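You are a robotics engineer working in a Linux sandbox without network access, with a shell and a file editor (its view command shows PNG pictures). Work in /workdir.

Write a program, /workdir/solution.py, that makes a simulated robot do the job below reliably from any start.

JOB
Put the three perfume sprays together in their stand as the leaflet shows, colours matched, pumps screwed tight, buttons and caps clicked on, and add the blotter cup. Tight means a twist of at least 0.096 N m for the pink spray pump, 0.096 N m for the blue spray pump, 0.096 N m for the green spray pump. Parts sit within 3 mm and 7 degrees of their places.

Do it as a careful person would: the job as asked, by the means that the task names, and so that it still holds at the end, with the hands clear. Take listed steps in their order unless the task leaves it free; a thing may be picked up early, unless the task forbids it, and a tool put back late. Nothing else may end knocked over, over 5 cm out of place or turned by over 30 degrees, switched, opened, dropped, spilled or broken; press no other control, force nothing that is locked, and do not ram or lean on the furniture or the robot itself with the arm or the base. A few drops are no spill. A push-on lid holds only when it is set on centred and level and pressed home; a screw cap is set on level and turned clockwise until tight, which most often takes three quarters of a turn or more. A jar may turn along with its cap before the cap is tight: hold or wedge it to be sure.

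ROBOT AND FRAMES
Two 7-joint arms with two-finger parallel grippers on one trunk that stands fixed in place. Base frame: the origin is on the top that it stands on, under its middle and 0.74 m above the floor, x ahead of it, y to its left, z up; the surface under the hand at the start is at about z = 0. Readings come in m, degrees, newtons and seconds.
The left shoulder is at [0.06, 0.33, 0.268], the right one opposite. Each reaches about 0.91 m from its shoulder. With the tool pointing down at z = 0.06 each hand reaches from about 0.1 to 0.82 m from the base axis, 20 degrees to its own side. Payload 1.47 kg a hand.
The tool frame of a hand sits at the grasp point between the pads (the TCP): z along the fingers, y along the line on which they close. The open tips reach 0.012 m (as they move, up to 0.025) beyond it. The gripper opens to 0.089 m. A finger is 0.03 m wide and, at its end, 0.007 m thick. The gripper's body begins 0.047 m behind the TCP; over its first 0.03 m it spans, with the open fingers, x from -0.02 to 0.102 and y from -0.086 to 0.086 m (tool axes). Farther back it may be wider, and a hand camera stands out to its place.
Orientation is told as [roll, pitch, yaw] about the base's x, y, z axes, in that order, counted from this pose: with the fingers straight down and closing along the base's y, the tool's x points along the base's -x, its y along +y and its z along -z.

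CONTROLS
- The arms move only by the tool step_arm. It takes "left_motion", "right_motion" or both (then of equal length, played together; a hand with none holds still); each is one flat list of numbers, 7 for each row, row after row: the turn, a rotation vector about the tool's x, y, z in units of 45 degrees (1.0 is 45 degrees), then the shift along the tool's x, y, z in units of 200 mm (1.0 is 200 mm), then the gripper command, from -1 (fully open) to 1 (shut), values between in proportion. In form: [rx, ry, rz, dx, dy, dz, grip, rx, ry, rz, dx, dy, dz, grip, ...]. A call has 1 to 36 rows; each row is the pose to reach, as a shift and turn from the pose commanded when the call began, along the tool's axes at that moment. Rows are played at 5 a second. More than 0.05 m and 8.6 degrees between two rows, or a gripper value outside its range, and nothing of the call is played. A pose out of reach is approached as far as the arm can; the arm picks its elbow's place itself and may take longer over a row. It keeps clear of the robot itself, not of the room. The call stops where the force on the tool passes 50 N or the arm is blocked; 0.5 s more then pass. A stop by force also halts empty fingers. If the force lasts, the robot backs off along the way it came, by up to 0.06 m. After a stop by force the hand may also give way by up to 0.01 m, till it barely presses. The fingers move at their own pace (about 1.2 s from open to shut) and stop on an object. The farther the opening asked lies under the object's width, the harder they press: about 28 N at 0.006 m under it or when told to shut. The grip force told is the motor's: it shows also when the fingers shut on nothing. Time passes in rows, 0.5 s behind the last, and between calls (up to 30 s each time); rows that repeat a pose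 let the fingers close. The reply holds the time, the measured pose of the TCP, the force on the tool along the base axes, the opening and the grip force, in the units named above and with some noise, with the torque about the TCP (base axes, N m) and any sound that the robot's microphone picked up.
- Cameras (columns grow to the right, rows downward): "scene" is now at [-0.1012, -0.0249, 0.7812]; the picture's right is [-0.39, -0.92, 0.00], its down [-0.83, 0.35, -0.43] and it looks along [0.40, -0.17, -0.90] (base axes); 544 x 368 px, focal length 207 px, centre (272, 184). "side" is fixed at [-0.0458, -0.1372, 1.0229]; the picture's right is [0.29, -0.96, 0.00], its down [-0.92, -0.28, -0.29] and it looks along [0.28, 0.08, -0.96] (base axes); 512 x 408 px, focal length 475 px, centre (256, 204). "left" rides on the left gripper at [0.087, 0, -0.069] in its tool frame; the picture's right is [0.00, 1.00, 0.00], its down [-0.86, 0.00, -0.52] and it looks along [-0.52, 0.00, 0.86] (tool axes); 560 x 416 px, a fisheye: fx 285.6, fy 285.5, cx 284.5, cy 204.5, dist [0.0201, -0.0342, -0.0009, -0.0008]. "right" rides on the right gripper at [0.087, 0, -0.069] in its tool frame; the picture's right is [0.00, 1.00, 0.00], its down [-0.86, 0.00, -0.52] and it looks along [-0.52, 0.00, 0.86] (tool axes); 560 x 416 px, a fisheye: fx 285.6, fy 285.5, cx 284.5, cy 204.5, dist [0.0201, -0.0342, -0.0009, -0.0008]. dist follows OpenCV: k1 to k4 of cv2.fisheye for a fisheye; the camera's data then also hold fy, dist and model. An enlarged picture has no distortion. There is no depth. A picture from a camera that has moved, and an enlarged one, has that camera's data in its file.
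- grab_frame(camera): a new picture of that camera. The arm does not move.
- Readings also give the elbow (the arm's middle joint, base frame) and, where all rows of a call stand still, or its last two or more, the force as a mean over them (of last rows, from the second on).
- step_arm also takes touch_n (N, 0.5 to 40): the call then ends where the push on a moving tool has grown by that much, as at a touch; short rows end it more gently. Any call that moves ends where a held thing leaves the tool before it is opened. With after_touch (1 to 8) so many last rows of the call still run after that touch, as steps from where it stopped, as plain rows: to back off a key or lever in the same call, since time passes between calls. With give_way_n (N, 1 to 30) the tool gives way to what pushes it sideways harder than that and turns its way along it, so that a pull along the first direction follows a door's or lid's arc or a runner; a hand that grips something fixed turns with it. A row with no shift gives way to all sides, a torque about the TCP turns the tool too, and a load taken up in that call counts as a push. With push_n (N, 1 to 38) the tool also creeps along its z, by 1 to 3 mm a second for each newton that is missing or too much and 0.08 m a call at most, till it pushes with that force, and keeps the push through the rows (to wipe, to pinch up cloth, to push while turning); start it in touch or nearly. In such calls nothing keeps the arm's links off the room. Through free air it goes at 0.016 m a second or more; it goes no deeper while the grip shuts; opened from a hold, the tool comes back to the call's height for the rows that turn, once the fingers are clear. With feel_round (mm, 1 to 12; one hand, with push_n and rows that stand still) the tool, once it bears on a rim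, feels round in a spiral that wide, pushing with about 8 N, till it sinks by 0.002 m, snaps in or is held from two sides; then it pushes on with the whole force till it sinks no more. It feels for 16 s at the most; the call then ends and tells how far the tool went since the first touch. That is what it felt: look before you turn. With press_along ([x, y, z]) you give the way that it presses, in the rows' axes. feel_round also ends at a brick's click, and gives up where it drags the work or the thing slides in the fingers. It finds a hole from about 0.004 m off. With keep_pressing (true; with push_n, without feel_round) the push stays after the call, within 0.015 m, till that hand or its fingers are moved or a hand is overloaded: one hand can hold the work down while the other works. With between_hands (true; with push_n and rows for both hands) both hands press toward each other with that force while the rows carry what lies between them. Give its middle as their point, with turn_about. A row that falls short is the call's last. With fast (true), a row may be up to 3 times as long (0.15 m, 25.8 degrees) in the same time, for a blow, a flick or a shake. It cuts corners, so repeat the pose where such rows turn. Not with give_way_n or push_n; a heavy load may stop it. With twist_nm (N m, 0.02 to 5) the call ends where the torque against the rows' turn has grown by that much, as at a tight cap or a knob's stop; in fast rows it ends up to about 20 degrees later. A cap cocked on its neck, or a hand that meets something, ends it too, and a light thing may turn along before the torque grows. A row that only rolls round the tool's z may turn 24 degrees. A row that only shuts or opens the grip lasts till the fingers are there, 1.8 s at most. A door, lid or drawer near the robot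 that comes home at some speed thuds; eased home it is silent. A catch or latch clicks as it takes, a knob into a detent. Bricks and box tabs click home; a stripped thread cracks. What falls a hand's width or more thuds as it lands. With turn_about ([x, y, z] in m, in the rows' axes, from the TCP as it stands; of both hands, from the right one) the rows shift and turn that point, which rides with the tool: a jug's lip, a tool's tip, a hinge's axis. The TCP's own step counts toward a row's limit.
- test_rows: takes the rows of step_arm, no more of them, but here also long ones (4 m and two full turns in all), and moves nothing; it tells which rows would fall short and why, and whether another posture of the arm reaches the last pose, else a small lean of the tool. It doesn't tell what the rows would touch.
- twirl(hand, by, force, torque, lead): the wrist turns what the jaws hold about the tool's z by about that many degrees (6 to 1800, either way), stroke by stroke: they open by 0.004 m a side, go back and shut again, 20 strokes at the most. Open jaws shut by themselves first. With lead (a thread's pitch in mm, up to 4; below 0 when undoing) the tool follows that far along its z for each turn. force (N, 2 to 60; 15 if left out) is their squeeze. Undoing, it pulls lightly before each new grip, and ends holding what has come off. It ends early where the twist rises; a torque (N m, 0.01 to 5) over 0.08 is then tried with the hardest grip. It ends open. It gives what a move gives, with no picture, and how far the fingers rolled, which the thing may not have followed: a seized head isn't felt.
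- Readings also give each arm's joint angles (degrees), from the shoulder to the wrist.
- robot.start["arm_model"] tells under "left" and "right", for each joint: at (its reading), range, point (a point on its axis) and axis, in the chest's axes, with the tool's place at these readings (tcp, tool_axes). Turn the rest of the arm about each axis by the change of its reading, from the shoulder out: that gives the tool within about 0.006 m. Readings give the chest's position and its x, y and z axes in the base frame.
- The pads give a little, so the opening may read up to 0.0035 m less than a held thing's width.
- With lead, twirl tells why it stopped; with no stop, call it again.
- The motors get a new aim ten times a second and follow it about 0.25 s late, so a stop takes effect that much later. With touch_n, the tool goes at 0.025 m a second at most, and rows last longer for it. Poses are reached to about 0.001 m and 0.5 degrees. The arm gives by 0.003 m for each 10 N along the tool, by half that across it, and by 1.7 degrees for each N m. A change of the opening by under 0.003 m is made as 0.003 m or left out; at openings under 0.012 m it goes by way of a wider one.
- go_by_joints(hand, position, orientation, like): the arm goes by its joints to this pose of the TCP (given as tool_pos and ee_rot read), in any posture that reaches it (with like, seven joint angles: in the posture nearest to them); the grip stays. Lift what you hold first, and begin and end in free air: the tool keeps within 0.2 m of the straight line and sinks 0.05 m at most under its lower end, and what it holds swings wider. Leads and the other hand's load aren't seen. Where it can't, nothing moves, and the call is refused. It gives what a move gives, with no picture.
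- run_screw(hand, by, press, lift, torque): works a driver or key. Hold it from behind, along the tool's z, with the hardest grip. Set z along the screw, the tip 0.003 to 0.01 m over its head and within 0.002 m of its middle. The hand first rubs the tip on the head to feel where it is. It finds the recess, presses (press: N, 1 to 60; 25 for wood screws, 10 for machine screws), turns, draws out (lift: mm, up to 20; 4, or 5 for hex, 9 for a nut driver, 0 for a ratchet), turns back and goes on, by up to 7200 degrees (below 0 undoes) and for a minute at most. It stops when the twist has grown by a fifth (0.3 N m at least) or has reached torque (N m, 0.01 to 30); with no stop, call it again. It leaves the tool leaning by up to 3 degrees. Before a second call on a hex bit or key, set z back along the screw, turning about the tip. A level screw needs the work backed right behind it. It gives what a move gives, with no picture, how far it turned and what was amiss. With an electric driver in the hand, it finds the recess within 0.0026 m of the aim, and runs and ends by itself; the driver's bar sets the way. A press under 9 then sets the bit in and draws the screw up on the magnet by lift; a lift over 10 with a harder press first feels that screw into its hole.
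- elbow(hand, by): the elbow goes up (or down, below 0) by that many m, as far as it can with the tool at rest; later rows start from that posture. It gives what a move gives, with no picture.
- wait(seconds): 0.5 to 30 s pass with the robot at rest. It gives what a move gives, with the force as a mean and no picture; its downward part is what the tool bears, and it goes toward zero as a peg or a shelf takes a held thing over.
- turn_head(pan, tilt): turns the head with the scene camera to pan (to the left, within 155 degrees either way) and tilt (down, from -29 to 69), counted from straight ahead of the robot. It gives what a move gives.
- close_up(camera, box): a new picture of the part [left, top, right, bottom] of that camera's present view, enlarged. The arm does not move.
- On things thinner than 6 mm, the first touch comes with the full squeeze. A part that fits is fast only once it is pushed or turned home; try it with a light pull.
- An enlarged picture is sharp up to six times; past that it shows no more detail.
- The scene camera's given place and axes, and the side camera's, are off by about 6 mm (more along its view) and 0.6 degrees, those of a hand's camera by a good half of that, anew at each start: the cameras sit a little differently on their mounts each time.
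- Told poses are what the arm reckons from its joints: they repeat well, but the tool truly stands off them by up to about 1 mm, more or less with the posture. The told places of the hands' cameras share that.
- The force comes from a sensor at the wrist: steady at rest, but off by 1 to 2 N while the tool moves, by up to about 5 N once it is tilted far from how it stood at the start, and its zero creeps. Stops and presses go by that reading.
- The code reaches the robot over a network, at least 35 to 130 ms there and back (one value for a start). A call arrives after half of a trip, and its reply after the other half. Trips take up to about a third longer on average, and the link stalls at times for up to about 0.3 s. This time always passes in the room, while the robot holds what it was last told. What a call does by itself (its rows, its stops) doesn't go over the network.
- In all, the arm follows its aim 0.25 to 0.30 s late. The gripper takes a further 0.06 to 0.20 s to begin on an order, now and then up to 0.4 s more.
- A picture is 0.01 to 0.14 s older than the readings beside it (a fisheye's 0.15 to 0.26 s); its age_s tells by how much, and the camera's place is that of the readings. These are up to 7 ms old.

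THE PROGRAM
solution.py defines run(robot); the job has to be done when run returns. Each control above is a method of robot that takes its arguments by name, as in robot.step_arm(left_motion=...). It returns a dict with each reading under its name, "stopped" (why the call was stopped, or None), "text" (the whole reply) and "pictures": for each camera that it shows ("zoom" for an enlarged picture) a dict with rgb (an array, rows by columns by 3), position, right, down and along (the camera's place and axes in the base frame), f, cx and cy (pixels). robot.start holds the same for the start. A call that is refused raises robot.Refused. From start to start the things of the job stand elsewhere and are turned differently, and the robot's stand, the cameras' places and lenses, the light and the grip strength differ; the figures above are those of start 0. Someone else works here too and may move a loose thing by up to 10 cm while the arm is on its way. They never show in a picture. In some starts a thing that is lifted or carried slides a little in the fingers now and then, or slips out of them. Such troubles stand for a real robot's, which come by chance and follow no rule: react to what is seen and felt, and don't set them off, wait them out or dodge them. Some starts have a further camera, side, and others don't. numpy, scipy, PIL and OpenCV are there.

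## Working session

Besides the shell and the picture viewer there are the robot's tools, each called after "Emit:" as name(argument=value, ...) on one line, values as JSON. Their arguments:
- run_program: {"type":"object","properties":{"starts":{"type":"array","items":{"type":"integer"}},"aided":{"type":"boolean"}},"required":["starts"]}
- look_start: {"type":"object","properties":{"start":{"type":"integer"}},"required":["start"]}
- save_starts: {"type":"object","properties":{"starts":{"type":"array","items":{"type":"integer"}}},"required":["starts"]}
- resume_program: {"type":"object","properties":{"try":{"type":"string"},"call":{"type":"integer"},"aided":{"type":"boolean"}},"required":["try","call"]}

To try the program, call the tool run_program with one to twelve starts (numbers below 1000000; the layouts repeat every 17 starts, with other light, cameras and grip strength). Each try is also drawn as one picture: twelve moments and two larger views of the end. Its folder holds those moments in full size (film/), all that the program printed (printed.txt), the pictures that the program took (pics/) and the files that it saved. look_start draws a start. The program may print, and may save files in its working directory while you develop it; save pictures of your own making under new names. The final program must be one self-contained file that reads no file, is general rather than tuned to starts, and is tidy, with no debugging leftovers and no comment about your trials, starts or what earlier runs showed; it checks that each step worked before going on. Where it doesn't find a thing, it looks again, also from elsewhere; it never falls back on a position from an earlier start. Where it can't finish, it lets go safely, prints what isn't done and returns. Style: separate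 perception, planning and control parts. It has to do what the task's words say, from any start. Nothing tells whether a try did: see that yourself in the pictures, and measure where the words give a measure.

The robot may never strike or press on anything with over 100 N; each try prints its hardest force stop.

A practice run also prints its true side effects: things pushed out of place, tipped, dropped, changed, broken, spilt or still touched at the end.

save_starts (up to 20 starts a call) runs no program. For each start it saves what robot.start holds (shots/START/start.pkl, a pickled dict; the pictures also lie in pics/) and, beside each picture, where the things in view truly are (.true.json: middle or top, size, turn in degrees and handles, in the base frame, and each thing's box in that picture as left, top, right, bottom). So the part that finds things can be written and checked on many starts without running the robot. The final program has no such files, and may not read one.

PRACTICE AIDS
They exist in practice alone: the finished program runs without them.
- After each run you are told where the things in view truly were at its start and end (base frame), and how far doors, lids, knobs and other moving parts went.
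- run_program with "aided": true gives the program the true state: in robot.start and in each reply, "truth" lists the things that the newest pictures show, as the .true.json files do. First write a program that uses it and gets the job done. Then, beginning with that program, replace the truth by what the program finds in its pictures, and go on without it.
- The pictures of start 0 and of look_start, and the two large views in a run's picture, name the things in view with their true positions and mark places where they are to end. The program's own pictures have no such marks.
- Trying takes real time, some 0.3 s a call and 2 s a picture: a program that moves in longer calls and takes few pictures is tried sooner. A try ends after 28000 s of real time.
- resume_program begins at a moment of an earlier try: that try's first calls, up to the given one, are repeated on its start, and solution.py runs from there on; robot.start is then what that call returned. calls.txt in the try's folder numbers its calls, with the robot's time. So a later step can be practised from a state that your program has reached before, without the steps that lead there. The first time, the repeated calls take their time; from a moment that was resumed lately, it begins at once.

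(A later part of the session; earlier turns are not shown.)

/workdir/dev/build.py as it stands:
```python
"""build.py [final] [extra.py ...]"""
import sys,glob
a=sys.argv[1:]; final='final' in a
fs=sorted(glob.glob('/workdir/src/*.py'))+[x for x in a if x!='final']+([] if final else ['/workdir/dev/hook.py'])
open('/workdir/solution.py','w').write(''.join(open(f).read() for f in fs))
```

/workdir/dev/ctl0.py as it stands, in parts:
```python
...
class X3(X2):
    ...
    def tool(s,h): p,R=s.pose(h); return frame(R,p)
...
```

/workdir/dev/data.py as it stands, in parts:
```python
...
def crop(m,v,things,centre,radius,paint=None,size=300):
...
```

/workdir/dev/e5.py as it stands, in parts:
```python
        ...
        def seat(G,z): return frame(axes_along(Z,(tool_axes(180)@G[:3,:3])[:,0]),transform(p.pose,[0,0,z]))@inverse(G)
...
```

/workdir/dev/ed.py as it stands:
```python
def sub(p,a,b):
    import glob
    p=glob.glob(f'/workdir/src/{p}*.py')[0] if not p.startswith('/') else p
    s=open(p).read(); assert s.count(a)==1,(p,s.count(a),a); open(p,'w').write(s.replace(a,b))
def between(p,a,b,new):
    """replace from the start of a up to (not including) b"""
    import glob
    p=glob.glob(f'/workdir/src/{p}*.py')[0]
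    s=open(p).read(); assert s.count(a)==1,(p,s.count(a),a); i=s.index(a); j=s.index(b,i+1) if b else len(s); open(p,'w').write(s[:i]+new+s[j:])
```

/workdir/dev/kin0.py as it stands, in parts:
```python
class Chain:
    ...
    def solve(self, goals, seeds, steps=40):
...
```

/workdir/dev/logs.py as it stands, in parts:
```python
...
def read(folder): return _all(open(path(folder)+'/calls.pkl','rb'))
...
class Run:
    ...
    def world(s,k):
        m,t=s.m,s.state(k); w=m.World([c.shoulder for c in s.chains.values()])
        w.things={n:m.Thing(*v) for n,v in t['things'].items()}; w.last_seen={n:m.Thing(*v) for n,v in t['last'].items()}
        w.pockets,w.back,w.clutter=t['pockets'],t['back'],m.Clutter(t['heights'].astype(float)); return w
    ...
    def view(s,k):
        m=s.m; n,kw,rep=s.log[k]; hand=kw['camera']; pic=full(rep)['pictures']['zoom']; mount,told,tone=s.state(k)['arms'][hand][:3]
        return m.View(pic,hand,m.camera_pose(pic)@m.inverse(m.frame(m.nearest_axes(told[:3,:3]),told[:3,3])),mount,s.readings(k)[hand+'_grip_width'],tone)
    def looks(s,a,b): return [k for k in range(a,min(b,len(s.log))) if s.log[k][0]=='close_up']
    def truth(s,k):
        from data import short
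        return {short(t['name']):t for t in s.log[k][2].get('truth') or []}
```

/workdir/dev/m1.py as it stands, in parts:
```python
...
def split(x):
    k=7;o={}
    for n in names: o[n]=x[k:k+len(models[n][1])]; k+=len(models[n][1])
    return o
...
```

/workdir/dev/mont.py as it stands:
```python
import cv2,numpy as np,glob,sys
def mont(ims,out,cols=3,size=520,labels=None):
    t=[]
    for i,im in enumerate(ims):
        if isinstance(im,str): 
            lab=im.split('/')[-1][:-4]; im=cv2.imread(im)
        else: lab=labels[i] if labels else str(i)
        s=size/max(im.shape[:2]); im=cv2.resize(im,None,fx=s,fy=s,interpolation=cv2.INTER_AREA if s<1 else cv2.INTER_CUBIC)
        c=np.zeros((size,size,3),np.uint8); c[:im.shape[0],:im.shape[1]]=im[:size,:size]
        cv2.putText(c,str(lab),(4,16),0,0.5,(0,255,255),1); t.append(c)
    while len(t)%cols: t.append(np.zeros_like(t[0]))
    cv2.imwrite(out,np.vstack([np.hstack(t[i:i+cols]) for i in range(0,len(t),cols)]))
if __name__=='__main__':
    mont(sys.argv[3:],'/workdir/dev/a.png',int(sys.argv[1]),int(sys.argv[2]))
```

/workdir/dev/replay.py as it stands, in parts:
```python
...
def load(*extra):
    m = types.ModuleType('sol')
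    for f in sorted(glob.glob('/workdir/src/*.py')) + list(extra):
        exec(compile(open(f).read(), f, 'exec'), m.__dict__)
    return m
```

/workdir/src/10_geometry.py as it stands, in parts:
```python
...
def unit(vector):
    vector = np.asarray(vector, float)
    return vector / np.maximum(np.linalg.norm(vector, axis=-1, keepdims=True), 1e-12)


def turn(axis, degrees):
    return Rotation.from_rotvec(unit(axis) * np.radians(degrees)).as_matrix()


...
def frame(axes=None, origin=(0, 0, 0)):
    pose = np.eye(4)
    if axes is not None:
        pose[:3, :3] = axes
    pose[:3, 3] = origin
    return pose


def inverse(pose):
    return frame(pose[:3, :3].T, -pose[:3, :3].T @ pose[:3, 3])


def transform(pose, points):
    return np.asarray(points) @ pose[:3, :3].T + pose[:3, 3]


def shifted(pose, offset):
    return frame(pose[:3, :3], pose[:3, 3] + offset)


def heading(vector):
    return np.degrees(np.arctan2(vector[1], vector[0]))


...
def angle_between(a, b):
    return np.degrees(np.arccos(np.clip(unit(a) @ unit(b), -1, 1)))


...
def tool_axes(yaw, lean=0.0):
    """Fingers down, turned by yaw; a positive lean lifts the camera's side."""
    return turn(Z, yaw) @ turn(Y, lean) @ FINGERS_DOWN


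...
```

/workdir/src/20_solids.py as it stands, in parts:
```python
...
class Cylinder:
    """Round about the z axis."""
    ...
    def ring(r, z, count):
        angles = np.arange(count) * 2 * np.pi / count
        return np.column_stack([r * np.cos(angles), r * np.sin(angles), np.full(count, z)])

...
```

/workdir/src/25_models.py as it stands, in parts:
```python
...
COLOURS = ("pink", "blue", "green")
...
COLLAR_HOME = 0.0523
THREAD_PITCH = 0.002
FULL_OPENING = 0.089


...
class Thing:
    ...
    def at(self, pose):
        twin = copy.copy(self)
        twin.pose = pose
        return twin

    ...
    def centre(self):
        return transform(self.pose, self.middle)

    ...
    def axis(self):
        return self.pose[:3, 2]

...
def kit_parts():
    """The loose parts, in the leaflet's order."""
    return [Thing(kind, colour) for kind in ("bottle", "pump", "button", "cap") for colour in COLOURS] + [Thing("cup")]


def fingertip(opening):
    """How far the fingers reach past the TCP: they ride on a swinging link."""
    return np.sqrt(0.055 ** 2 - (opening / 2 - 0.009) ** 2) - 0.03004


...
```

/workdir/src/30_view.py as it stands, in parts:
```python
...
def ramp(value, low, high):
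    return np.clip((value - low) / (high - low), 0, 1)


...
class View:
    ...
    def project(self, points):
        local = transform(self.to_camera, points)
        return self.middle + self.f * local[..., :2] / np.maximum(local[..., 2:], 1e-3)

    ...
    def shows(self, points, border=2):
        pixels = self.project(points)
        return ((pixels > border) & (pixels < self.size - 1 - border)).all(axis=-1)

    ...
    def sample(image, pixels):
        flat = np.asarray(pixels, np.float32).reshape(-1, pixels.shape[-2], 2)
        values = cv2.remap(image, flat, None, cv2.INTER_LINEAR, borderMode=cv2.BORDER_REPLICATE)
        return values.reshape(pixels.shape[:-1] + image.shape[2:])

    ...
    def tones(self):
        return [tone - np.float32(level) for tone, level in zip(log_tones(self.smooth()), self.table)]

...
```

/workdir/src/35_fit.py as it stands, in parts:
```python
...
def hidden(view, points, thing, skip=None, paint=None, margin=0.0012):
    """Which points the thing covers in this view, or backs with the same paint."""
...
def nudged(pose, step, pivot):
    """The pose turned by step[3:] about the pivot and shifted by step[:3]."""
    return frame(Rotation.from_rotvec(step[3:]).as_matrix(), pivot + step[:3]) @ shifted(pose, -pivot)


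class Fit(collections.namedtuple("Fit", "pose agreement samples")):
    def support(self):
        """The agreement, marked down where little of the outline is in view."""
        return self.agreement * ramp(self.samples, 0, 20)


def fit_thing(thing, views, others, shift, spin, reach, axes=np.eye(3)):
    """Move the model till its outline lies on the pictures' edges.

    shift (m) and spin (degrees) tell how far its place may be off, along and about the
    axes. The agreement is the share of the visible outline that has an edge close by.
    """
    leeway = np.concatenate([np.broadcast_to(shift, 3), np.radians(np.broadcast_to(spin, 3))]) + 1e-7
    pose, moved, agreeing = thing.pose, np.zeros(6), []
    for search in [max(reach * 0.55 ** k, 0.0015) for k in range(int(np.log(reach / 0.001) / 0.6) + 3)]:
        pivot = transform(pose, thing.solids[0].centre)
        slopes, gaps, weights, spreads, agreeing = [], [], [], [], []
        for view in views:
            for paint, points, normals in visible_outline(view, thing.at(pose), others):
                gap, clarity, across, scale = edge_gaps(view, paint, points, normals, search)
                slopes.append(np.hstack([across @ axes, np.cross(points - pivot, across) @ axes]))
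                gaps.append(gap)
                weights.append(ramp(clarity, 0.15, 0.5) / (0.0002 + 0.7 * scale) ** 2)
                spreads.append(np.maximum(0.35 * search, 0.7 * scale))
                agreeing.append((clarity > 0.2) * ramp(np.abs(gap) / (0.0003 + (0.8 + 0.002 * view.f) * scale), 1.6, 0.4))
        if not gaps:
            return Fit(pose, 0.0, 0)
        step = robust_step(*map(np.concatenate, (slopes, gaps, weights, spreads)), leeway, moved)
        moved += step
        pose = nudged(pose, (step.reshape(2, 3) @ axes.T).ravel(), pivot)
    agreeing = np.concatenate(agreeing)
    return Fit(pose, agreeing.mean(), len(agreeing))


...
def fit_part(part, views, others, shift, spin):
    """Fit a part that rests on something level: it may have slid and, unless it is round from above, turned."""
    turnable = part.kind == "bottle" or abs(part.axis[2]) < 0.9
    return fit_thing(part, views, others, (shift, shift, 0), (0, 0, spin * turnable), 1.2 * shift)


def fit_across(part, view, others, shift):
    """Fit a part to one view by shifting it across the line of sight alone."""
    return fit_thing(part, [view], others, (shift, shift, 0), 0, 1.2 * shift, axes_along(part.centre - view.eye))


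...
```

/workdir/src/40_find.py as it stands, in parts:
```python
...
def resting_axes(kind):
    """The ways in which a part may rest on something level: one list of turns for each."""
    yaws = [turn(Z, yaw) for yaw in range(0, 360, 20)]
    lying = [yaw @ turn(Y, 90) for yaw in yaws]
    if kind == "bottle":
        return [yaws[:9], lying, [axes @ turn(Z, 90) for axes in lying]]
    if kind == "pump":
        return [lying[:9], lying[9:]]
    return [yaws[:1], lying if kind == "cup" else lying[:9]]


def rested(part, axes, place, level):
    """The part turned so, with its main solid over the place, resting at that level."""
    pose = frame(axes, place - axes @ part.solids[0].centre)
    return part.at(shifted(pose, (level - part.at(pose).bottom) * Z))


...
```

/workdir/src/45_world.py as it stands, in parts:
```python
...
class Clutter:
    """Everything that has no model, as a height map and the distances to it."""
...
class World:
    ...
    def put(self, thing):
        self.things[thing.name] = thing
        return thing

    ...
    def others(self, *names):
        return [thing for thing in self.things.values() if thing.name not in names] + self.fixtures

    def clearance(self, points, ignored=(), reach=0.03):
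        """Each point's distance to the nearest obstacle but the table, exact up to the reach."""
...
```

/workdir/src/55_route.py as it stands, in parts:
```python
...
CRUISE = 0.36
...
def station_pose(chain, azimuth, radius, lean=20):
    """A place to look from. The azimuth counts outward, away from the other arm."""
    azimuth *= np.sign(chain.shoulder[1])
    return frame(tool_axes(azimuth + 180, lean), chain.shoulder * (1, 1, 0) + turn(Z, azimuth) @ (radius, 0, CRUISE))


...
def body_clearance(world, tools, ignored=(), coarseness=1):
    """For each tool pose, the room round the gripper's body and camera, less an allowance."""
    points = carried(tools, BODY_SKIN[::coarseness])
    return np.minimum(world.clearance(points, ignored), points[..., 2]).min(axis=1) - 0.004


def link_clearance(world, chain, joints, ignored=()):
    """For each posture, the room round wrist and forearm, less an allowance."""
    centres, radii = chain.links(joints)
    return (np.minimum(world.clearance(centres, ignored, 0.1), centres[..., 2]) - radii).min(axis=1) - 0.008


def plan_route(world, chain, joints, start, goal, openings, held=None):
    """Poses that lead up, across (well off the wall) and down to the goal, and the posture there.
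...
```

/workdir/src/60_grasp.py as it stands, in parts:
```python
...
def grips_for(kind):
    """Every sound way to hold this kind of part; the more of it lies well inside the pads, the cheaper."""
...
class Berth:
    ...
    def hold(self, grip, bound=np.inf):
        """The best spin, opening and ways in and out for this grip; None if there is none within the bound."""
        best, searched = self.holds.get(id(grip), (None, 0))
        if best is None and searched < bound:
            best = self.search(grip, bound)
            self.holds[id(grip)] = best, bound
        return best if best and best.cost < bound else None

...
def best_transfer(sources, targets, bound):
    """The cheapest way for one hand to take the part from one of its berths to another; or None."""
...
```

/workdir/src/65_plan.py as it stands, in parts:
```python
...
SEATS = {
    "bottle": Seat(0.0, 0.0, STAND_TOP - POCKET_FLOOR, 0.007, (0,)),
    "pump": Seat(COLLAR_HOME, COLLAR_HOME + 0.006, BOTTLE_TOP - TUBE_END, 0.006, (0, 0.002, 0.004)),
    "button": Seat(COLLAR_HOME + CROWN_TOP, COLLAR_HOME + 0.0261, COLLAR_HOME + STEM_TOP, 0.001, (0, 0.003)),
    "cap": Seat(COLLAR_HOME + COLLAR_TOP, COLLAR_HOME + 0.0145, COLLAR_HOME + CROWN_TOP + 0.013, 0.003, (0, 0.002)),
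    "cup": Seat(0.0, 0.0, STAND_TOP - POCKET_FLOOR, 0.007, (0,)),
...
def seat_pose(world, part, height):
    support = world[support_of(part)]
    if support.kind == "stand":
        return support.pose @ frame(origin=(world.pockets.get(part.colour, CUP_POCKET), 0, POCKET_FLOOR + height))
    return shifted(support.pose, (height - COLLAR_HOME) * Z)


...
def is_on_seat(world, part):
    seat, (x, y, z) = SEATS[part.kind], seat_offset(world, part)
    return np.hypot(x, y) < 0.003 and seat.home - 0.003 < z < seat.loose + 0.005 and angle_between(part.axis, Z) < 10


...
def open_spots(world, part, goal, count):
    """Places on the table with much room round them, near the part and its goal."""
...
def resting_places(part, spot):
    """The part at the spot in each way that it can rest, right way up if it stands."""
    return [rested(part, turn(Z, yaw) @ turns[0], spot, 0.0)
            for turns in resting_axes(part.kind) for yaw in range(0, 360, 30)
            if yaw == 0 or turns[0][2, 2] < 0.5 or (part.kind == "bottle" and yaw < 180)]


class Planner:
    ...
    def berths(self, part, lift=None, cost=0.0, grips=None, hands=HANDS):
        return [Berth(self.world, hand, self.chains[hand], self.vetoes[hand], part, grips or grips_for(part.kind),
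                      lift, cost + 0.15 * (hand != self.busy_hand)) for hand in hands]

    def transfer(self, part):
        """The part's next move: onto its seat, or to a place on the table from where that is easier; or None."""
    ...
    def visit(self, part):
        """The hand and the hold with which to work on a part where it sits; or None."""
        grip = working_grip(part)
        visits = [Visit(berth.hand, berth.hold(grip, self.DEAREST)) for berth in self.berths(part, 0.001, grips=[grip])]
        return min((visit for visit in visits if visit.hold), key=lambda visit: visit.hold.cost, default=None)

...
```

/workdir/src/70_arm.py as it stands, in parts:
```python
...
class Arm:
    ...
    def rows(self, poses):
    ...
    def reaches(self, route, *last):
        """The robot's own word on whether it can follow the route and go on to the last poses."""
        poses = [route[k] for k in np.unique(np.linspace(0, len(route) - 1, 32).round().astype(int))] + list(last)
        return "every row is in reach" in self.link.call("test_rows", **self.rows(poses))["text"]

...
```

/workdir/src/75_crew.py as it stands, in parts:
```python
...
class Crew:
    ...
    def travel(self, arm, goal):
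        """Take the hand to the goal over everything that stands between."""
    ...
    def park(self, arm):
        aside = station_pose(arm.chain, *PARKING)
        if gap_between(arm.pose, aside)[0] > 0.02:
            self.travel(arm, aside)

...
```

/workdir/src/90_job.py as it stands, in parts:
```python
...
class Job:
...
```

View /workdir/dev/a.png

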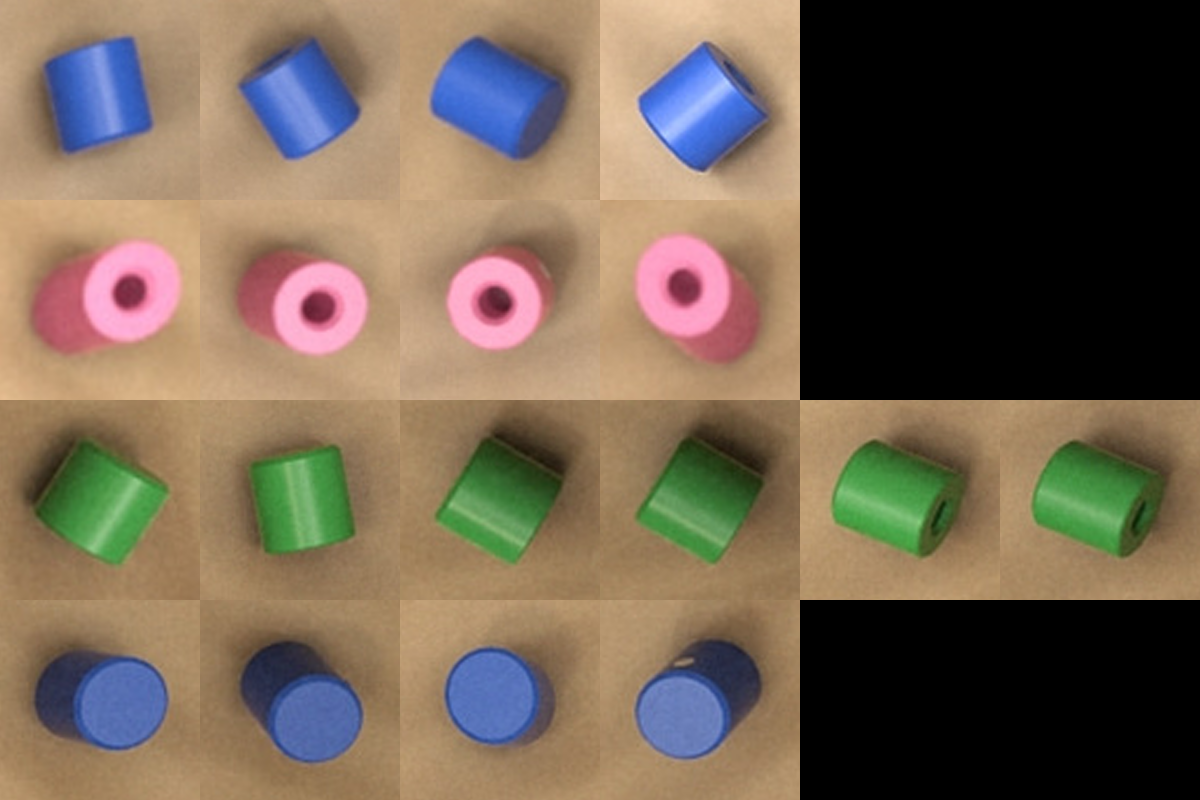

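```bash
cd /workdir && export PYTHONPATH=dev:$PYTHONPATH OMP_NUM_THREADS=1 && python3 - <<'E'
from ed import *
sub('25','''THREAD_PITCH = 0.002
''','''THREAD_PITCH = 0.002
BORES = {"button": 0.0021, "cap": 0.009}
''')
sub('35','''"pose agreement samples"''','''"pose agreement samples misfit"''')
sub('35','''that has an edge close by.
''','''that has an edge close by;
    the misfit is the outline's mean distance from the edges, counted up to a millimetre.
''')
sub('35','''        slopes, gaps, weights, spreads, agreeing = [], [], [], [], []
''','''        slopes, gaps, weights, spreads, agreeing = [], [], [], [], []
''')
sub('35','return Fit(pose, 0.0, 0)','return Fit(pose, 0.0, 0, 0.001)')
sub('35','''    return Fit(pose, agreeing.mean(), len(agreeing))''','''    return Fit(pose, agreeing.mean(), len(agreeing), np.minimum(np.abs(np.concatenate(gaps)), 0.001).mean())''')
sub('40','''        return [lying[:9], lying[9:]]
''','''        return [lying[:9], lying[9:], [axes @ turn(Y, 27) for axes in lying]]
''')
s=open('src/40_find.py').read()
s+='''

def bore_evidence(part, view, others):
    """Up to 1 if the view shows a button's or cap's bore at the end where the pose has it; down to -1 if at the other."""
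    solid, bore = part.solids[0], BORES[part.kind]
    pose = fit_across(part, view, others, 0.002).pose
    eye = transform(inverse(pose), view.eye)
    end, side = (solid.z[0], 1) if eye[2] < solid.centre[2] else (solid.z[1], -1)
    rings = transform(pose, [Cylinder.ring(r, end, 24) for r in (0.5 * bore, (bore + solid.r) / 2)])
    if not view.shows(rings).all() or any(hidden(view, rings[0], other).any() for other in others + view.blockers):
        return 0.0
    inner, outer = np.median(view.sample(view.tones()[2], view.project(rings)), axis=1)
    return side * ramp(-side * unit(eye - end * Z)[2], 0.2, 0.5) * (2 * ramp(outer - inner, 0.04, 0.2) - 1)


def true_attitude(part, views, others):
    """A button or cap, standing or lying and this way round or that, as the views show it. In doubt it stays as it is."""
    def misfit(guess):
        return np.mean([fit_across(guess, view, others, 0.002).misfit for view in views]) - 0.00003 * (guess is part)

    attitudes = [np.eye(3)] + [turn(Z, yaw) @ turn(Y, 90) for yaw in range(0, 180, 45)]
    guesses = [rested(part, axes, part.centre, part.bottom) for axes in attitudes]
    best = min([part] + [part.at(fit_part(guess, views, others, 0.002, 25).pose) for guess in guesses], key=misfit)
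    if sum(bore_evidence(best, view, others) for view in views) + 0.3 * best.axis @ part.axis < 0:
        return part.at(nudged(best.pose, np.append(np.zeros(3), np.pi * best.pose[:3, 0]), best.centre))
    return best
'''
open('src/40_find.py','w').write(s)
E
python3 dev/build.py && cat > dev/t23.py <<'E'
from logs import *
import time
for f,first,a,end in (('033','024_start26',216,388),('034','024_start22',203,380),('032','024_start26',70,185)):
    r=Run(f,first); m=r.m; W=r.world(end+200); T={}
    for k in r.looks(a,999): T.update(r.truth(k))
    V=[r.view(k) for k in r.looks(a,end+1)]; V=[v for v in V if v.f>800]
    for n,p in W.things.items():
        if p.kind not in m.BORES: continue
        O=W.others(n); near=[v for v in V if v.shows(p.centre,150)][:4]; t=time.time()
        q=m.true_attitude(p,near,O); t=time.time()-t
        att=[np.eye(3)] + [m.turn(m.Z, yaw) @ m.turn(m.Y, 90) for yaw in range(0, 180, 45)]
        ms=[np.mean([m.fit_across(g,v,O,.002).misfit for v in near])*1000 for g in [p.at(m.fit_part(m.rested(p,A,p.centre,p.bottom),near,O,.002,25).pose) for A in att]]
        print(f,n,q.axis.round(2),T[n]['yaw'],T[n].get('tilt'),np.round(ms,2),np.round([m.bore_evidence(q,v,O) for v in near],1),round(t,1))
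E
python3 dev/t23.py
```

```text
033 pink button [-0.  0. -1.] -164.0 180 [0.2  0.64 0.63 0.59 0.57] [1. 1. 1. 1.] 0.4
033 pink cap [-0.89 -0.45  0.  ] -62.0 89 [0.73 0.17 0.17 0.88 0.84] [ 1.   0.8 -0.  -0. ] 0.4
033 green button [-0.  0.  1.] 58.0 0 [0.19 0.69 0.56 0.59 0.58] [1. 1. 1. 1.] 0.5
033 blue cap [-0.  0.  1.] -138.0 0 [0.15 0.77 0.81 0.75 0.8 ] [1. 1. 1. 1.] 0.5
033 green cap [-0. -0. -1.] -13.0 180 [0.22 0.82 0.78 0.8  0.78] [1. 1. 1. 1.] 0.4
033 blue button [-0.99  0.17  0.  ] -100.0 90 [0.63 0.26 0.71 0.5  0.26] [0.  0.  0.4 0. ] 0.4
034 green button [ 0.75  0.67 -0.  ] 132.0 90 [0.58 0.16 0.16 0.69 0.51] [0. 0. 0. 0.] 0.4
034 pink cap [0.54 0.84 0.  ] -28.0 89 [0.82 0.87 0.13 0.48 0.88] [ 0.3  0.   0.6 -0. ] 0.4
034 green cap [ 0.  0. -1.] 41.0 180 [0.23 0.73 0.81 0.75 0.81] [1. 1. 1.] 0.3
034 pink button [-0. -0.  1.] -38.0 0 [nan nan nan nan nan] [] 0.0
034 blue button [-0. -0.  1.] 52.0 0 [0.21 0.63 0.54 0.5  0.63] [1. 1. 1. 1.] 0.4
034 blue cap [-0.69 -0.72  0.  ] 136.0 89 [0.79 0.88 0.3  0.86 0.75] [0.  0.  0.2 0.4] 0.4
numpy/_core/fromnumeric.py:3860: RuntimeWarning: Mean of empty slice.
  return _methods._mean(a, axis=axis, dtype=dtype,
numpy/_core/_methods.py:144: RuntimeWarning: invalid value encountered in scalar divide
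  ret = ret.dtype.type(ret / rcount)
Traceback (most recent call last):
  File "/workdir/dev/t23.py", line 13, in <module>
    print(f,n,q.axis.round(2),T[n]['yaw'],T[n].get('tilt'),np.round(ms,2),np.round([m.bore_evidence(q,v,O) for v in near],1),round(t,1))
                              ~^^^
KeyError: 'green cap'
```

```bash
cd /workdir && export PYTHONPATH=dev:$PYTHONPATH OMP_NUM_THREADS=1 && cat > dev/t24.py <<'E'
from logs import *
from data import crop
r=Run('032','024_start26'); m=r.m; W=r.world(263)
for n,ks,flip in (('pink cap',(192,195,199,202),1),('green button',(209,214,217),0),('blue cap',(225,228,232,235,239,243),0),('pink button',(247,250,254,258,263),0)):
    p=W[n]; print(n,p.axis.round(1),[(round(float(m.bore_evidence(p,r.view(k),W.others(n))),1),m.true_attitude(p,[r.view(k)],W.others(n)).axis.round(1).tolist()) for k in ks])
r=Run('034','024_start22'); W=r.world(380); V=[r.view(k) for k in r.looks(203,999)]; V=[v for v in V if v.f>800]; rows=[]
for n in ('pink cap','blue cap'):
    p=W[n]; near=[v for v in V if v.shows(p.centre,150)][:4]; q=m.true_attitude(p,near,W.others(n)); row=[]
    for v in near:
        mark=m.Thing('button',pose=q.pose,solids=[m.Cylinder(.009,(0,.0001))]); row.append(crop(m,v,[mark],p.centre,.025,size=200))
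    rows.append(np.hstack(row))
cv2.imwrite('dev/a.png',np.vstack(rows))
E
python3 dev/t24.py
```

```text
pink cap [-0. -0.  1.] [(-1.0, [0.0, 0.0, -1.0]), (-1.0, [0.0, 0.0, -1.0]), (-1.0, [0.0, 0.0, -1.0]), (-1.0, [0.0, 0.0, -1.0])]
green button [-0. -0.  1.] [(1.0, [-0.0, -0.0, 1.0]), (1.0, [-0.0, -0.0, 1.0]), (1.0, [-0.0, -0.0, 1.0])]
blue cap [ 1. -0. -0.] [(-0.6, [-1.0, 0.0, 0.0]), (-0.0, [1.0, -0.0, -0.0]), (0.0, [1.0, -0.0, -0.0]), (-1.0, [-1.0, 0.0, 0.0]), (-0.0, [1.0, -0.0, -0.0]), (-0.0, [1.0, -0.0, -0.0])]
pink button [ 0. -0.  1.] [(1.0, [0.0, -0.0, 1.0]), (1.0, [0.0, -0.0, 1.0]), (1.0, [0.0, -0.0, 1.0]), (1.0, [0.0, -0.0, 1.0]), (1.0, [0.0, -0.0, 1.0])]
```

View /workdir/dev/a.png

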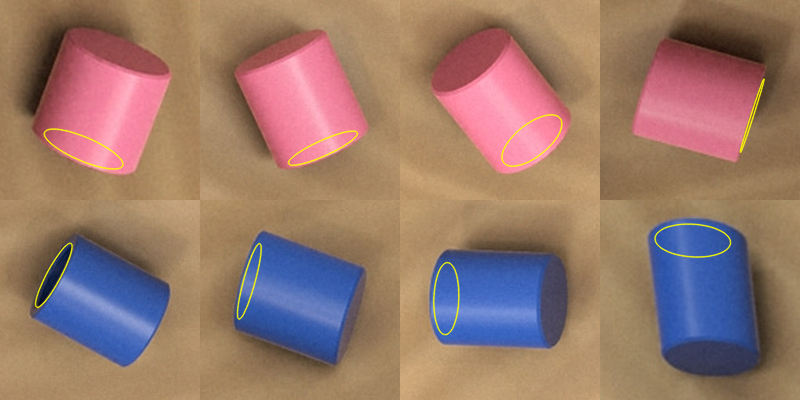

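```bash
cd /workdir && export PYTHONPATH=dev:$PYTHONPATH OMP_NUM_THREADS=1 && python3 - <<'E'
from ed import *
sub('40','ramp(-side * unit(eye - end * Z)[2], 0.2, 0.5)','ramp(-side * unit(eye - end * Z)[2], 0.15, 0.45)')
sub('40','+ 0.3 * best.axis @ part.axis < 0','+ 0.1 * best.axis @ part.axis < 0')
E
python3 dev/build.py && cat > dev/t25.py <<'E'
"""t25.py run first call kind attitude n : plans for a part put in some attitude at random places"""
from logs import *
import time
run,first,call,kinds,n=sys.argv[1],sys.argv[2],int(sys.argv[3]),sys.argv[4].split(','),int(sys.argv[5])
R=Run(run,first); m=R.m; Z=m.Z; rng=np.random.default_rng(1)
def desc(h): return f"c{h.cost:.1f} t{m.angle_between(h.tool[:3,2],-Z):.0f}"
ATT=dict(up=np.eye(3),lie=m.turn(m.Y,90),down=m.turn(m.Y,180),lean=m.turn(m.Y,117),side=m.turn(m.Y,90)@m.turn(Z,90))
W=R.world(call)
for spec in kinds:
  kind,att=spec.split(':')
  for i in range(n):
    w=m.copy.copy(W); w.things=dict(W.things); colour=None if kind=='cup' else m.COLOURS[i%3]
    for p in m.kit_parts():
        if (p.kind,p.colour)==(kind,colour): break
        w.put(p.at(m.seat_pose(w,p,m.SEATS[p.kind].home)))
    while True:
        q=m.rested(p,m.turn(Z,rng.uniform(0,360))@ATT[att],np.array([rng.uniform(.12,.5),rng.uniform(-.35,.35),0]),0)
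        if w.clearance(m.transform(q.pose,q.vertices),(q.name,)).min()>.012: break
    w.put(q); P=m.Planner(w,R.chains); out=f'{spec} {q.centre[:2].round(2)} h{m.heading(q.axis):.0f}:'
    for leg in range(4):
        t=time.time(); r=P.transfer(w[p.name]); t=time.time()-t
        if not r: out+=f' NONE {t:.0f}s'; break
        g=r.grip; c=m.transform(m.inverse(g.pose),p.solids[0].centre)
        out+=f" || {r.hand[0]} {r.cost:.1f} L{g.lean} g{g.cost:.1f} {desc(r.pick)} > {desc(r.place)} a{m.angle_between(r.goal.axis,Z):.0f} {t:.0f}s"
        if m.is_on_seat(w,r.goal): break
        P.set_downs[p.name]+=1; w.put(r.goal.at(m.shifted(r.goal.pose,-r.goal.bottom*Z)))
    print(out,flush=True)
E
(python3 dev/t25.py 024_start26 024_start26 320 button:lie,button:down,cap:lie,cap:down 5 > dev/o1.txt 2>&1 &
python3 dev/t25.py 024_start26 024_start26 320 pump:lean,bottle:lie,bottle:side,cup:lie 5 > dev/o2.txt 2>&1; wait); cat dev/o1.txt dev/o2.txt
```

```text
Still running in the background as job /tmp/bash_jobs.1000/d88ac96a0658 (pid 4578).
```

```bash
cd /workdir && cat dev/o1.txt dev/o2.txt
```

```text
button:lie [ 0.48 -0.25] h-176: NONE 15s
button:lie [ 0.24 -0.05] h-18: NONE 15s
button:lie [0.28 0.03] h-62: NONE 23s
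button:lie [0.41 0.03] h10: NONE 16s
button:lie [ 0.42 -0.14] h119: NONE 14s
button:down [ 0.17 -0.07] h163: NONE 15s
button:down [0.22 0.18] h73: NONE 15s
button:down [0.3  0.34] h101: NONE 21s
button:down [0.4  0.03] h-14: NONE 15s
button:down [0.18 0.33] h100: NONE 14s
cap:lie [0.16 0.09] h-174: || r 5.4 L-75 g0.7 c0.4 t15 > c4.2 t75 a0 1s
cap:lie [0.35 0.29] h-80: || r 4.8 L-45 g1.5 c1.3 t45 > c2.0 t45 a0 1s
cap:lie [0.36 0.25] h22: || l 4.7 L60 g1.4 c1.0 t30 > c2.3 t60 a0 1s
cap:lie [0.22 0.24] h-147: || r 1.6 L-90 g0.2 c1.2 t15 > c0.2 t15 a90 17s || r 4.1 L-30 g1.4 c1.4 t60 > c1.3 t30 a0 1s
cap:lie [0.43 0.13] h53: || l 4.9 L-45 g1.5 c1.5 t45 > c1.9 t45 a0 1s
cap:down [0.19 0.21] h-77: || r 4.7 L-120 g1.4 c2.0 t60 > c1.3 t30 a90 18s || l 4.3 L75 g0.7 c0.2 t15 > c3.3 t75 a0 1s
cap:down [0.15 0.25] h69: || r 7.4 L-120 g1.4 c4.2 t60 > c1.8 t30 a90 24s || l 5.3 L60 g1.4 c1.3 t30 > c2.6 t60 a0 1s
cap:down [ 0.45 -0.02] h-50: || r 4.7 L-120 g1.4 c1.9 t60 > c1.3 t30 a90 26s || r 4.2 L-45 g1.5 c0.7 t45 > c2.1 t45 a0 1s
cap:down [0.12 0.1 ] h99: || r 5.1 L-120 g1.4 c2.4 t60 > c1.3 t30 a90 22s || l 4.3 L75 g0.7 c0.2 t15 > c3.3 t75 a0 1s
cap:down [ 0.44 -0.15] h-101: || l 3.5 L-120 g1.4 c1.0 t60 > c1.1 t30 a90 29s || r 4.1 L-45 g1.5 c0.7 t45 > c2.0 t45 a0 1s
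pump:lean [ 0.42 -0.14] h119: || l 0.4 L-90 g0.1 c0.2 t27 > c0.1 t0 a90 74s || r 4.2 L-30 g1.4 c1.6 t60 > c1.2 t30 a0 1s
pump:lean [ 0.18 -0.07] h163: || l 0.5 L-105 g0.1 c0.2 t12 > c0.2 t15 a90 112s || r 6.8 L60 g1.2 c1.2 t30 > c4.3 t60 a0 2s
pump:lean [0.22 0.17] h73: || l 3.1 L-105 g1.1 c1.8 t18 > c0.3 t15 a90 123s || r 4.1 L-30 g1.4 c1.4 t60 > c1.2 t30 a0 1s
pump:lean [0.31 0.33] h101: || l 1.5 L-105 g0.5 c0.7 t18 > c0.3 t15 a90 49s || r 4.0 L-30 g1.4 c1.4 t60 > c1.2 t30 a0 1s
pump:lean [0.18 0.32] h100: || l 5.0 L-90 g3.5 c1.4 t39 > c0.0 t0 a90 79s || r 4.0 L-30 g1.4 c1.4 t60 > c1.2 t30 a0 1s
bottle:lie [0.16 0.09] h-174: || r 4.3 L75 g0.1 c0.9 t15 > c3.3 t75 a0 14s || l 0.0 L0 g0.0 c0.0 t0 > c0.0 t0 a0 0s
bottle:lie [0.35 0.29] h-80: || r 2.6 L60 g0.0 c1.4 t30 > c1.1 t60 a0 18s || l 0.5 L0 g0.2 c0.0 t0 > c0.3 t0 a0 1s
bottle:lie [0.37 0.25] h22: || l 4.9 L60 g0.1 c2.5 t30 > c2.3 t60 a0 12s || l 0.1 L0 g0.0 c0.1 t0 > c0.0 t0 a0 0s
bottle:lie [0.22 0.24] h-147: || r 6.1 L60 g0.0 c5.0 t30 > c1.1 t60 a0 12s || l 0.1 L0 g0.0 c0.1 t0 > c0.0 t0 a0 0s
bottle:lie [0.43 0.13] h53: || l 3.2 L60 g0.0 c1.1 t30 > c2.0 t60 a0 19s || l 0.5 L0 g0.2 c0.0 t0 > c0.3 t0 a0 1s
bottle:side [0.19 0.21] h-77: || r 4.9 L60 g1.6 c2.2 t30 > c1.1 t60 a0 11s || l 0.0 L0 g0.0 c0.0 t0 > c0.0 t0 a0 0s
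bottle:side [0.15 0.25] h69: NONE 71s
```

```bash
cd /workdir && kill -- -$(cat /tmp/bash_jobs.1000/d88ac96a0658/pid); tail -8 dev/o2.txt; export PYTHONPATH=dev:$PYTHONPATH OMP_NUM_THREADS=1 && cat > dev/t26.py <<'E'
from logs import *
R=Run('024_start26'); m=R.m; Z=m.Z; w=R.world(320)
for p in m.kit_parts():
    if p.kind=='button': break
    w.put(p.at(m.seat_pose(w,p,m.SEATS[p.kind].home)))
q=w.put(m.rested(p,m.turn(Z,10)@m.turn(m.Y,90),np.array([.2,.2,0]),0)); P=m.Planner(w,R.chains); seat=m.SEATS['button']
S=P.berths(q); T=[b for d in seat.drops for b in P.berths(q.at(m.seat_pose(w,q,seat.home+d)),seat.rim+.008-seat.home-d)]
print([{l:round(float(v.min()),1) for l,v in b.rough.items() if np.isfinite(v.min()) and abs(l)>40} for b in T[2:]])
for g in m.grips_for('button'):
    if 40<g.lean<110:
        c=m.transform(m.inverse(g.pose),p.solids[0].centre); a=[b.hold(g,16) for b in S]; t=[b.hold(g,16) for b in T]
        if any(a) or (any(t) and g.lean==90): print(g.lean,round(c[0]*1000),round((m.fingertip(g.width)-c[2])*1000,1),round(g.cost,1),[x and round(x.cost,1) for x in a],[x and round(x.cost,1) for x in t])
E
python3 dev/t26.py
```

```text
pump:lean [0.18 0.32] h100: || l 5.0 L-90 g3.5 c1.4 t39 > c0.0 t0 a90 79s || r 4.0 L-30 g1.4 c1.4 t60 > c1.2 t30 a0 1s
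bottle:lie [0.16 0.09] h-174: || r 4.3 L75 g0.1 c0.9 t15 > c3.3 t75 a0 14s || l 0.0 L0 g0.0 c0.0 t0 > c0.0 t0 a0 0s
bottle:lie [0.35 0.29] h-80: || r 2.6 L60 g0.0 c1.4 t30 > c1.1 t60 a0 18s || l 0.5 L0 g0.2 c0.0 t0 > c0.3 t0 a0 1s
bottle:lie [0.37 0.25] h22: || l 4.9 L60 g0.1 c2.5 t30 > c2.3 t60 a0 12s || l 0.1 L0 g0.0 c0.1 t0 > c0.0 t0 a0 0s
bottle:lie [0.22 0.24] h-147: || r 6.1 L60 g0.0 c5.0 t30 > c1.1 t60 a0 12s || l 0.1 L0 g0.0 c0.1 t0 > c0.0 t0 a0 0s
bottle:lie [0.43 0.13] h53: || l 3.2 L60 g0.0 c1.1 t30 > c2.0 t60 a0 19s || l 0.5 L0 g0.2 c0.0 t0 > c0.3 t0 a0 1s
bottle:side [0.19 0.21] h-77: || r 4.9 L60 g1.6 c2.2 t30 > c1.1 t60 a0 11s || l 0.0 L0 g0.0 c0.0 t0 > c0.0 t0 a0 0s
bottle:side [0.15 0.25] h69: NONE 71s
[{-60: 2.2, 60: 1.9, -45: 1.7, 45: 1.0, -75: 2.8, 75: 2.8}, {-60: 2.3, 60: 2.2, -45: 1.9, 45: 1.2, -75: 3.4}]
90 -12 4.5 1.7 [None, np.float64(3.3)] [None, None, None, None]
90 -9 3.0 1.8 [None, np.float64(3.3)] [None, None, None, None]
90 -9 4.5 1.1 [None, np.float64(3.3)] [None, None, None, None]
90 -6 3.0 1.4 [None, np.float64(3.3)] [None, None, None, None]
90 -6 4.5 0.6 [None, np.float64(3.3)] [None, None, None, None]
90 -3 3.0 1.3 [None, np.float64(3.3)] [None, None, None, None]
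90 -3 4.5 0.4 [None, np.float64(3.3)] [None, None, None, None]
90 0 3.0 1.2 [None, np.float64(3.3)] [None, None, None, None]
90 0 4.5 0.3 [None, np.float64(3.3)] [None, None, None, None]
90 3 3.0 1.3 [None, np.float64(3.3)] [None, None, None, None]
90 3 4.5 0.4 [None, np.float64(3.3)] [None, None, None, None]
90 6 3.0 1.4 [None, np.float64(3.3)] [None, None, None, None]
90 6 4.5 0.6 [None, np.float64(3.3)] [None, None, None, None]
90 9 3.0 1.8 [None, np.float64(3.3)] [None, None, None, None]
90 9 4.5 1.1 [None, np.float64(3.3)] [None, None, None, None]
90 12 4.5 1.7 [None, np.float64(3.3)] [None, None, None, None]
```

```bash
cd /workdir && export PYTHONPATH=dev:$PYTHONPATH OMP_NUM_THREADS=1 && python3 - <<'E'
from ed import *
between('65','def resting_places(','class Planner','''def resting_places(part, spot):
    """The part at the spot in each way that it can be set down: standing the right way up, or lying."""
    yaws = [turn(Z, yaw) for yaw in range(0, 360, 30)]
    standing = yaws[:{"bottle": 6, "pump": 0}.get(part.kind, 1)]
    sides = (0, 90) if part.kind == "bottle" else (0,)
    lying = [yaw @ turn(Y, 90) @ turn(Z, side) for yaw in yaws for side in sides]
    return [rested(part, axes, spot, 0.0) for axes in standing + lying]


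def leaning_places(rest):
    """Poses from which a button that is let go tips over into this one."""
    hinges = [turn(Z, yaw) @ Y for yaw in range(0, 360, 30)] if rest.axis[2] > 0.5 else [np.cross(Z, rest.axis)]
    return [rested(rest, turn(hinge, 30) @ rest.pose[:3, :3], rest.centre, 0.0) for hinge in hinges]


''')
between('65','        bound = best.cost if best else 2','    def visit(','''        spots = open_spots(self.world, part, targets[0].part.centre, 8)
        return self.detour(sources, targets, spots, best) or self.step_aside(sources, spots)

    def set_down(self, sources, rest, bound):
        """The cheapest move to a place on the table. The fingers are too wide to turn a button all the way there."""
        tipped = rest.kind == "button" and abs(rest.axis[2] - sources[0].part.axis[2]) > 0.5
        places = leaning_places(rest) if tipped else [rest]
        return best_transfer(sources, [berth for place in places for berth in self.berths(place, 0.03)], min(bound, self.DEAREST))

    def detour(self, sources, targets, spots, best):
        """The first of two moves by way of one of the spots, if they beat the best move so far."""
        bound = best.cost if best else 2 * self.DEAREST
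        hands = sorted({berth.hand for berth in targets if np.isfinite(min(berth.least.values()))})
        for tried, spot in enumerate(spots):
            if tried > 2 and best:
                break
            onward = [(best_transfer(self.berths(rest, hands=hands), targets, min(bound - 2, self.DEAREST)), rest)
                      for rest in resting_places(sources[0].part, spot)]
            for second, rest in sorted((pair for pair in onward if pair[0]), key=lambda pair: pair[0].cost)[:6]:
                first = self.set_down(sources, rest, bound - second.cost - 1.5)
                if first:
                    best, bound = first, first.cost + second.cost + 1.5
        return best

    def step_aside(self, sources, spots):
        """Any move that takes the part into the open, as upright as it can be got; or None."""
        best = None
        for tried, spot in enumerate(spots):
            for rest in resting_places(sources[0].part, spot) if tried < 3 or not best else []:
                lying = 4 * (1 - rest.axis[2])
                move = self.set_down(sources, rest, best.cost - lying if best else np.inf)
                best = move._replace(cost=move.cost + lying) if move else best
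        return best

''')
E
cat > dev/e14.py <<'E'

def run(robot):
    import pickle
    job=Job(robot); c=job.crew; L,A=c.arms['left'],c.arms['right']; W=c.world; W.clutter=Clutter(np.zeros_like(W.clutter.heights))
    for arm in c.arms.values(): arm.move(shifted(arm.pose, (CRUISE - arm.pose[2, 3]) * Z))
    c.park(L); c.travel(A,station_pose(A.chain,0,.3,0)); out=[]
    Chain.LIMITS=np.radians([(-170, 170), (-114, 80), (-60, 60), (45, 180), (-170, 170), (-90, 170), (-170, 170)])
    for r,az,hd,tilt,cam in itertools.product((.1,.125,.15,.18),(0,55),(0,45,-45,90,-90),(0,15,30,45,60),(0,180)):
        if tilt==0 and hd: continue
        p=A.chain.shoulder*(1,1,0)+turn(Z,az)@(r,0,0.018)
        g=frame(tool_axes(az+hd+180,tilt)@turn(Z,cam),p); up=shifted(g,0.06*Z-0.04*g[:3,2])
        j,ok=A.chain.solve([g]); body=body_clearance(W,[g])[0]; link=link_clearance(W,A.chain,j)[0]
        if body<-0.005: continue
        route=plan_route(W,A.chain,A.joints,A.aim,up,(0.03,))[0]
        yes=A.reaches(route,g); t=c.link.call("test_rows", **A.rows([route[k] for k in np.unique(np.linspace(0, len(route) - 1, 32).round().astype(int))]+[g]))['text'] if not yes else ''
        out.append((r,az,hd,tilt,cam,ok[0],np.degrees(j[0]),body,link,yes,t))
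    pickle.dump(out,open('reach.pkl','wb'))
E
python3 dev/build.py final dev/e14.py
```

```text
(no output)
```

Emit:
run_program(starts=[22], aided=true)

```text
start 22: the program ran to its end; ended at 53 s after 145 calls; force stops 0; side effects: none; picture: runs/035_start22/film.png
truly, at the start (base frame, m): marble perfume stand middle [0.318, 0.014, 0.014], turned -85.0 degrees; pink perfume bottle middle [0.21, 0.151, 0.031], turned 45.0 degrees; blue perfume bottle middle [0.272, 0.245, 0.031], turned -176.0 degrees; green perfume bottle middle [0.079, 0.068, 0.031], turned 154.0 degrees; blotter cup middle [0.403, -0.268, 0.042], turned -107.0 degrees; pink spray pump middle [0.168, 0.053, 0.012], turned 162.0 degrees; pink spray button middle [0.14, -0.234, 0.007], turned -39.0 degrees; pink spray cap middle [0.449, 0.078, 0.014], turned 166.0 degrees; blue spray pump middle [0.334, -0.325, 0.012], turned -168.0 degrees; blue spray button middle [0.465, -0.009, 0.007], turned -153.0 degrees; blue spray cap middle [0.22, 0.253, 0.014], turned -154.0 degrees; green spray pump middle [0.211, -0.069, 0.012], turned 65.0 degrees; green spray button middle [0.254, 0.366, 0.007], turned 133.0 degrees; green spray cap middle [0.466, 0.299, 0.014], turned -142.0 degrees; pump holder middle [0.32, -0.19, 0.025], turned -90.0 degrees; perfume spray leaflet middle [0.605, -0.042, 0.133], turned -90.0 degrees
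truly, at the end (base frame, m): marble perfume stand middle [0.318, 0.014, 0.014], turned -85.0 degrees; pink perfume bottle middle [0.21, 0.151, 0.031], turned 45.0 degrees; blue perfume bottle middle [0.272, 0.245, 0.031], turned -176.0 degrees; green perfume bottle middle [0.079, 0.068, 0.031], turned 154.0 degrees; blotter cup middle [0.403, -0.268, 0.042], turned -107.0 degrees; pink spray pump middle [0.168, 0.053, 0.012], turned 162.0 degrees; pink spray button middle [0.14, -0.234, 0.007], turned -39.0 degrees; pink spray cap middle [0.449, 0.078, 0.014], turned 166.0 degrees; blue spray pump middle [0.334, -0.325, 0.012], turned -168.0 degrees; blue spray button middle [0.465, -0.009, 0.007], turned -153.0 degrees; blue spray cap middle [0.22, 0.253, 0.014], turned -154.0 degrees; green spray pump middle [0.211, -0.069, 0.012], turned 65.0 degrees; green spray button middle [0.254, 0.366, 0.007], turned 133.0 degrees; green spray cap middle [0.466, 0.299, 0.014], turned -142.0 degrees; tester stand sign middle [0.215, 0.68, 0.039], turned -180.0 degrees; powder brush middle [0.445, -0.417, 0.034], turned -90.0 degrees
```

```bash
cd /workdir && python3 - <<'E'
import pickle,numpy as np,re
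O=pickle.load(open('runs/035_start22/reach.pkl','rb')); print(len(O))
for r,az,hd,tilt,cam,ok,j,body,link,yes,t in O:
    mine=ok and link>0 and body>0
    if (yes and r<.13) or (mine and not yes) or (yes and not mine): print(r,az,hd,tilt,cam,'ok' if ok else '--',j.round().astype(int).tolist(),f'{body*1000:.0f} {link*1000:.0f}',yes,re.sub(r'.*\(row \d+: ','',t)[:50])
print(sum(o[9] for o in O))
E
```

```text
84
0.15 0 90 45 0 ok [-42, -4, 0, 171, 41, 54, -169] 28 14 False the arm would meet the robot's body; short by 0.02
0.15 0 90 60 0 -- [-57, 13, 6, 161, 37, 63, -175] 5 65 True 
0.15 0 -90 45 0 ok [42, -4, 0, 171, -41, 54, 169] 28 14 False the arm would meet the robot's body; short by 0.03
0.15 0 -90 60 0 -- [57, 13, -6, 161, -37, 63, 175] 5 65 True 
0.15 55 90 45 0 ok [13, -4, 0, 171, 41, 54, -169] 28 14 False the arm would meet the robot's body; short by 0.03
0.15 55 90 60 0 -- [-2, 13, 6, 161, 37, 63, -175] 5 65 True 
0.15 55 -90 30 0 -- [84, -22, 0, 181, -39, 43, 154] 21 -33 True 
0.15 55 -90 30 180 -- [84, -22, 0, 181, -39, 43, -26] 14 -33 True 
0.15 55 -90 60 0 -- [112, 13, -6, 161, -37, 63, 175] 5 -3 True 
0.18 0 0 0 0 -- [0, -35, 0, 188, 0, 27, 0] 37 -70 True 
0.18 0 90 15 0 -- [-10, -27, 1, 184, 32, 30, -128] 36 -47 True 
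0.18 0 90 15 180 -- [-10, -27, 1, 184, 32, 30, 52] 42 -47 True 
0.18 0 90 30 0 ok [-24, -15, 0, 176, 44, 41, -153] 43 -11 True 
0.18 0 90 30 180 ok [-24, -15, 0, 176, 44, 41, 27] 14 -11 True 
0.18 0 90 60 0 -- [-50, 15, 4, 158, 41, 65, -174] 5 65 True 
0.18 0 -90 15 0 -- [10, -27, -1, 184, -32, 30, 128] 42 -47 True 
0.18 0 -90 15 180 -- [10, -27, -1, 184, -32, 30, -52] 36 -47 True 
0.18 0 -90 30 0 ok [24, -15, 0, 176, -44, 41, 153] 43 -11 True 
0.18 0 -90 30 180 ok [24, -15, 0, 176, -44, 41, -27] 14 -11 True 
0.18 0 -90 60 0 -- [50, 15, -4, 158, -41, 65, 174] 5 65 True 
0.18 55 0 0 0 -- [55, -35, 0, 188, 0, 27, 0] 37 -70 True 
0.18 55 90 15 0 -- [45, -27, 1, 184, 32, 30, -128] 36 -47 True 
0.18 55 90 15 180 -- [45, -27, 1, 184, 32, 30, 52] 42 -47 True 
0.18 55 90 30 0 ok [31, -15, 0, 176, 44, 41, -153] 43 -11 True 
0.18 55 90 30 180 ok [31, -15, 0, 176, 44, 41, 27] 14 -11 True 
0.18 55 90 60 0 -- [5, 15, 4, 158, 41, 65, -174] 5 65 True 
0.18 55 -90 15 0 -- [65, -27, -1, 184, -32, 30, 128] 42 -47 True 
0.18 55 -90 15 180 -- [65, -27, -1, 184, -32, 30, -52] 36 -47 True 
0.18 55 -90 30 0 ok [79, -15, 0, 176, -44, 41, 153] 43 -11 True 
0.18 55 -90 30 180 ok [79, -15, 0, 176, -44, 41, -27] 14 -11 True 
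0.18 55 -90 45 0 ok [91, 0, 0, 167, -45, 54, 167] 29 -4 True 
32
```

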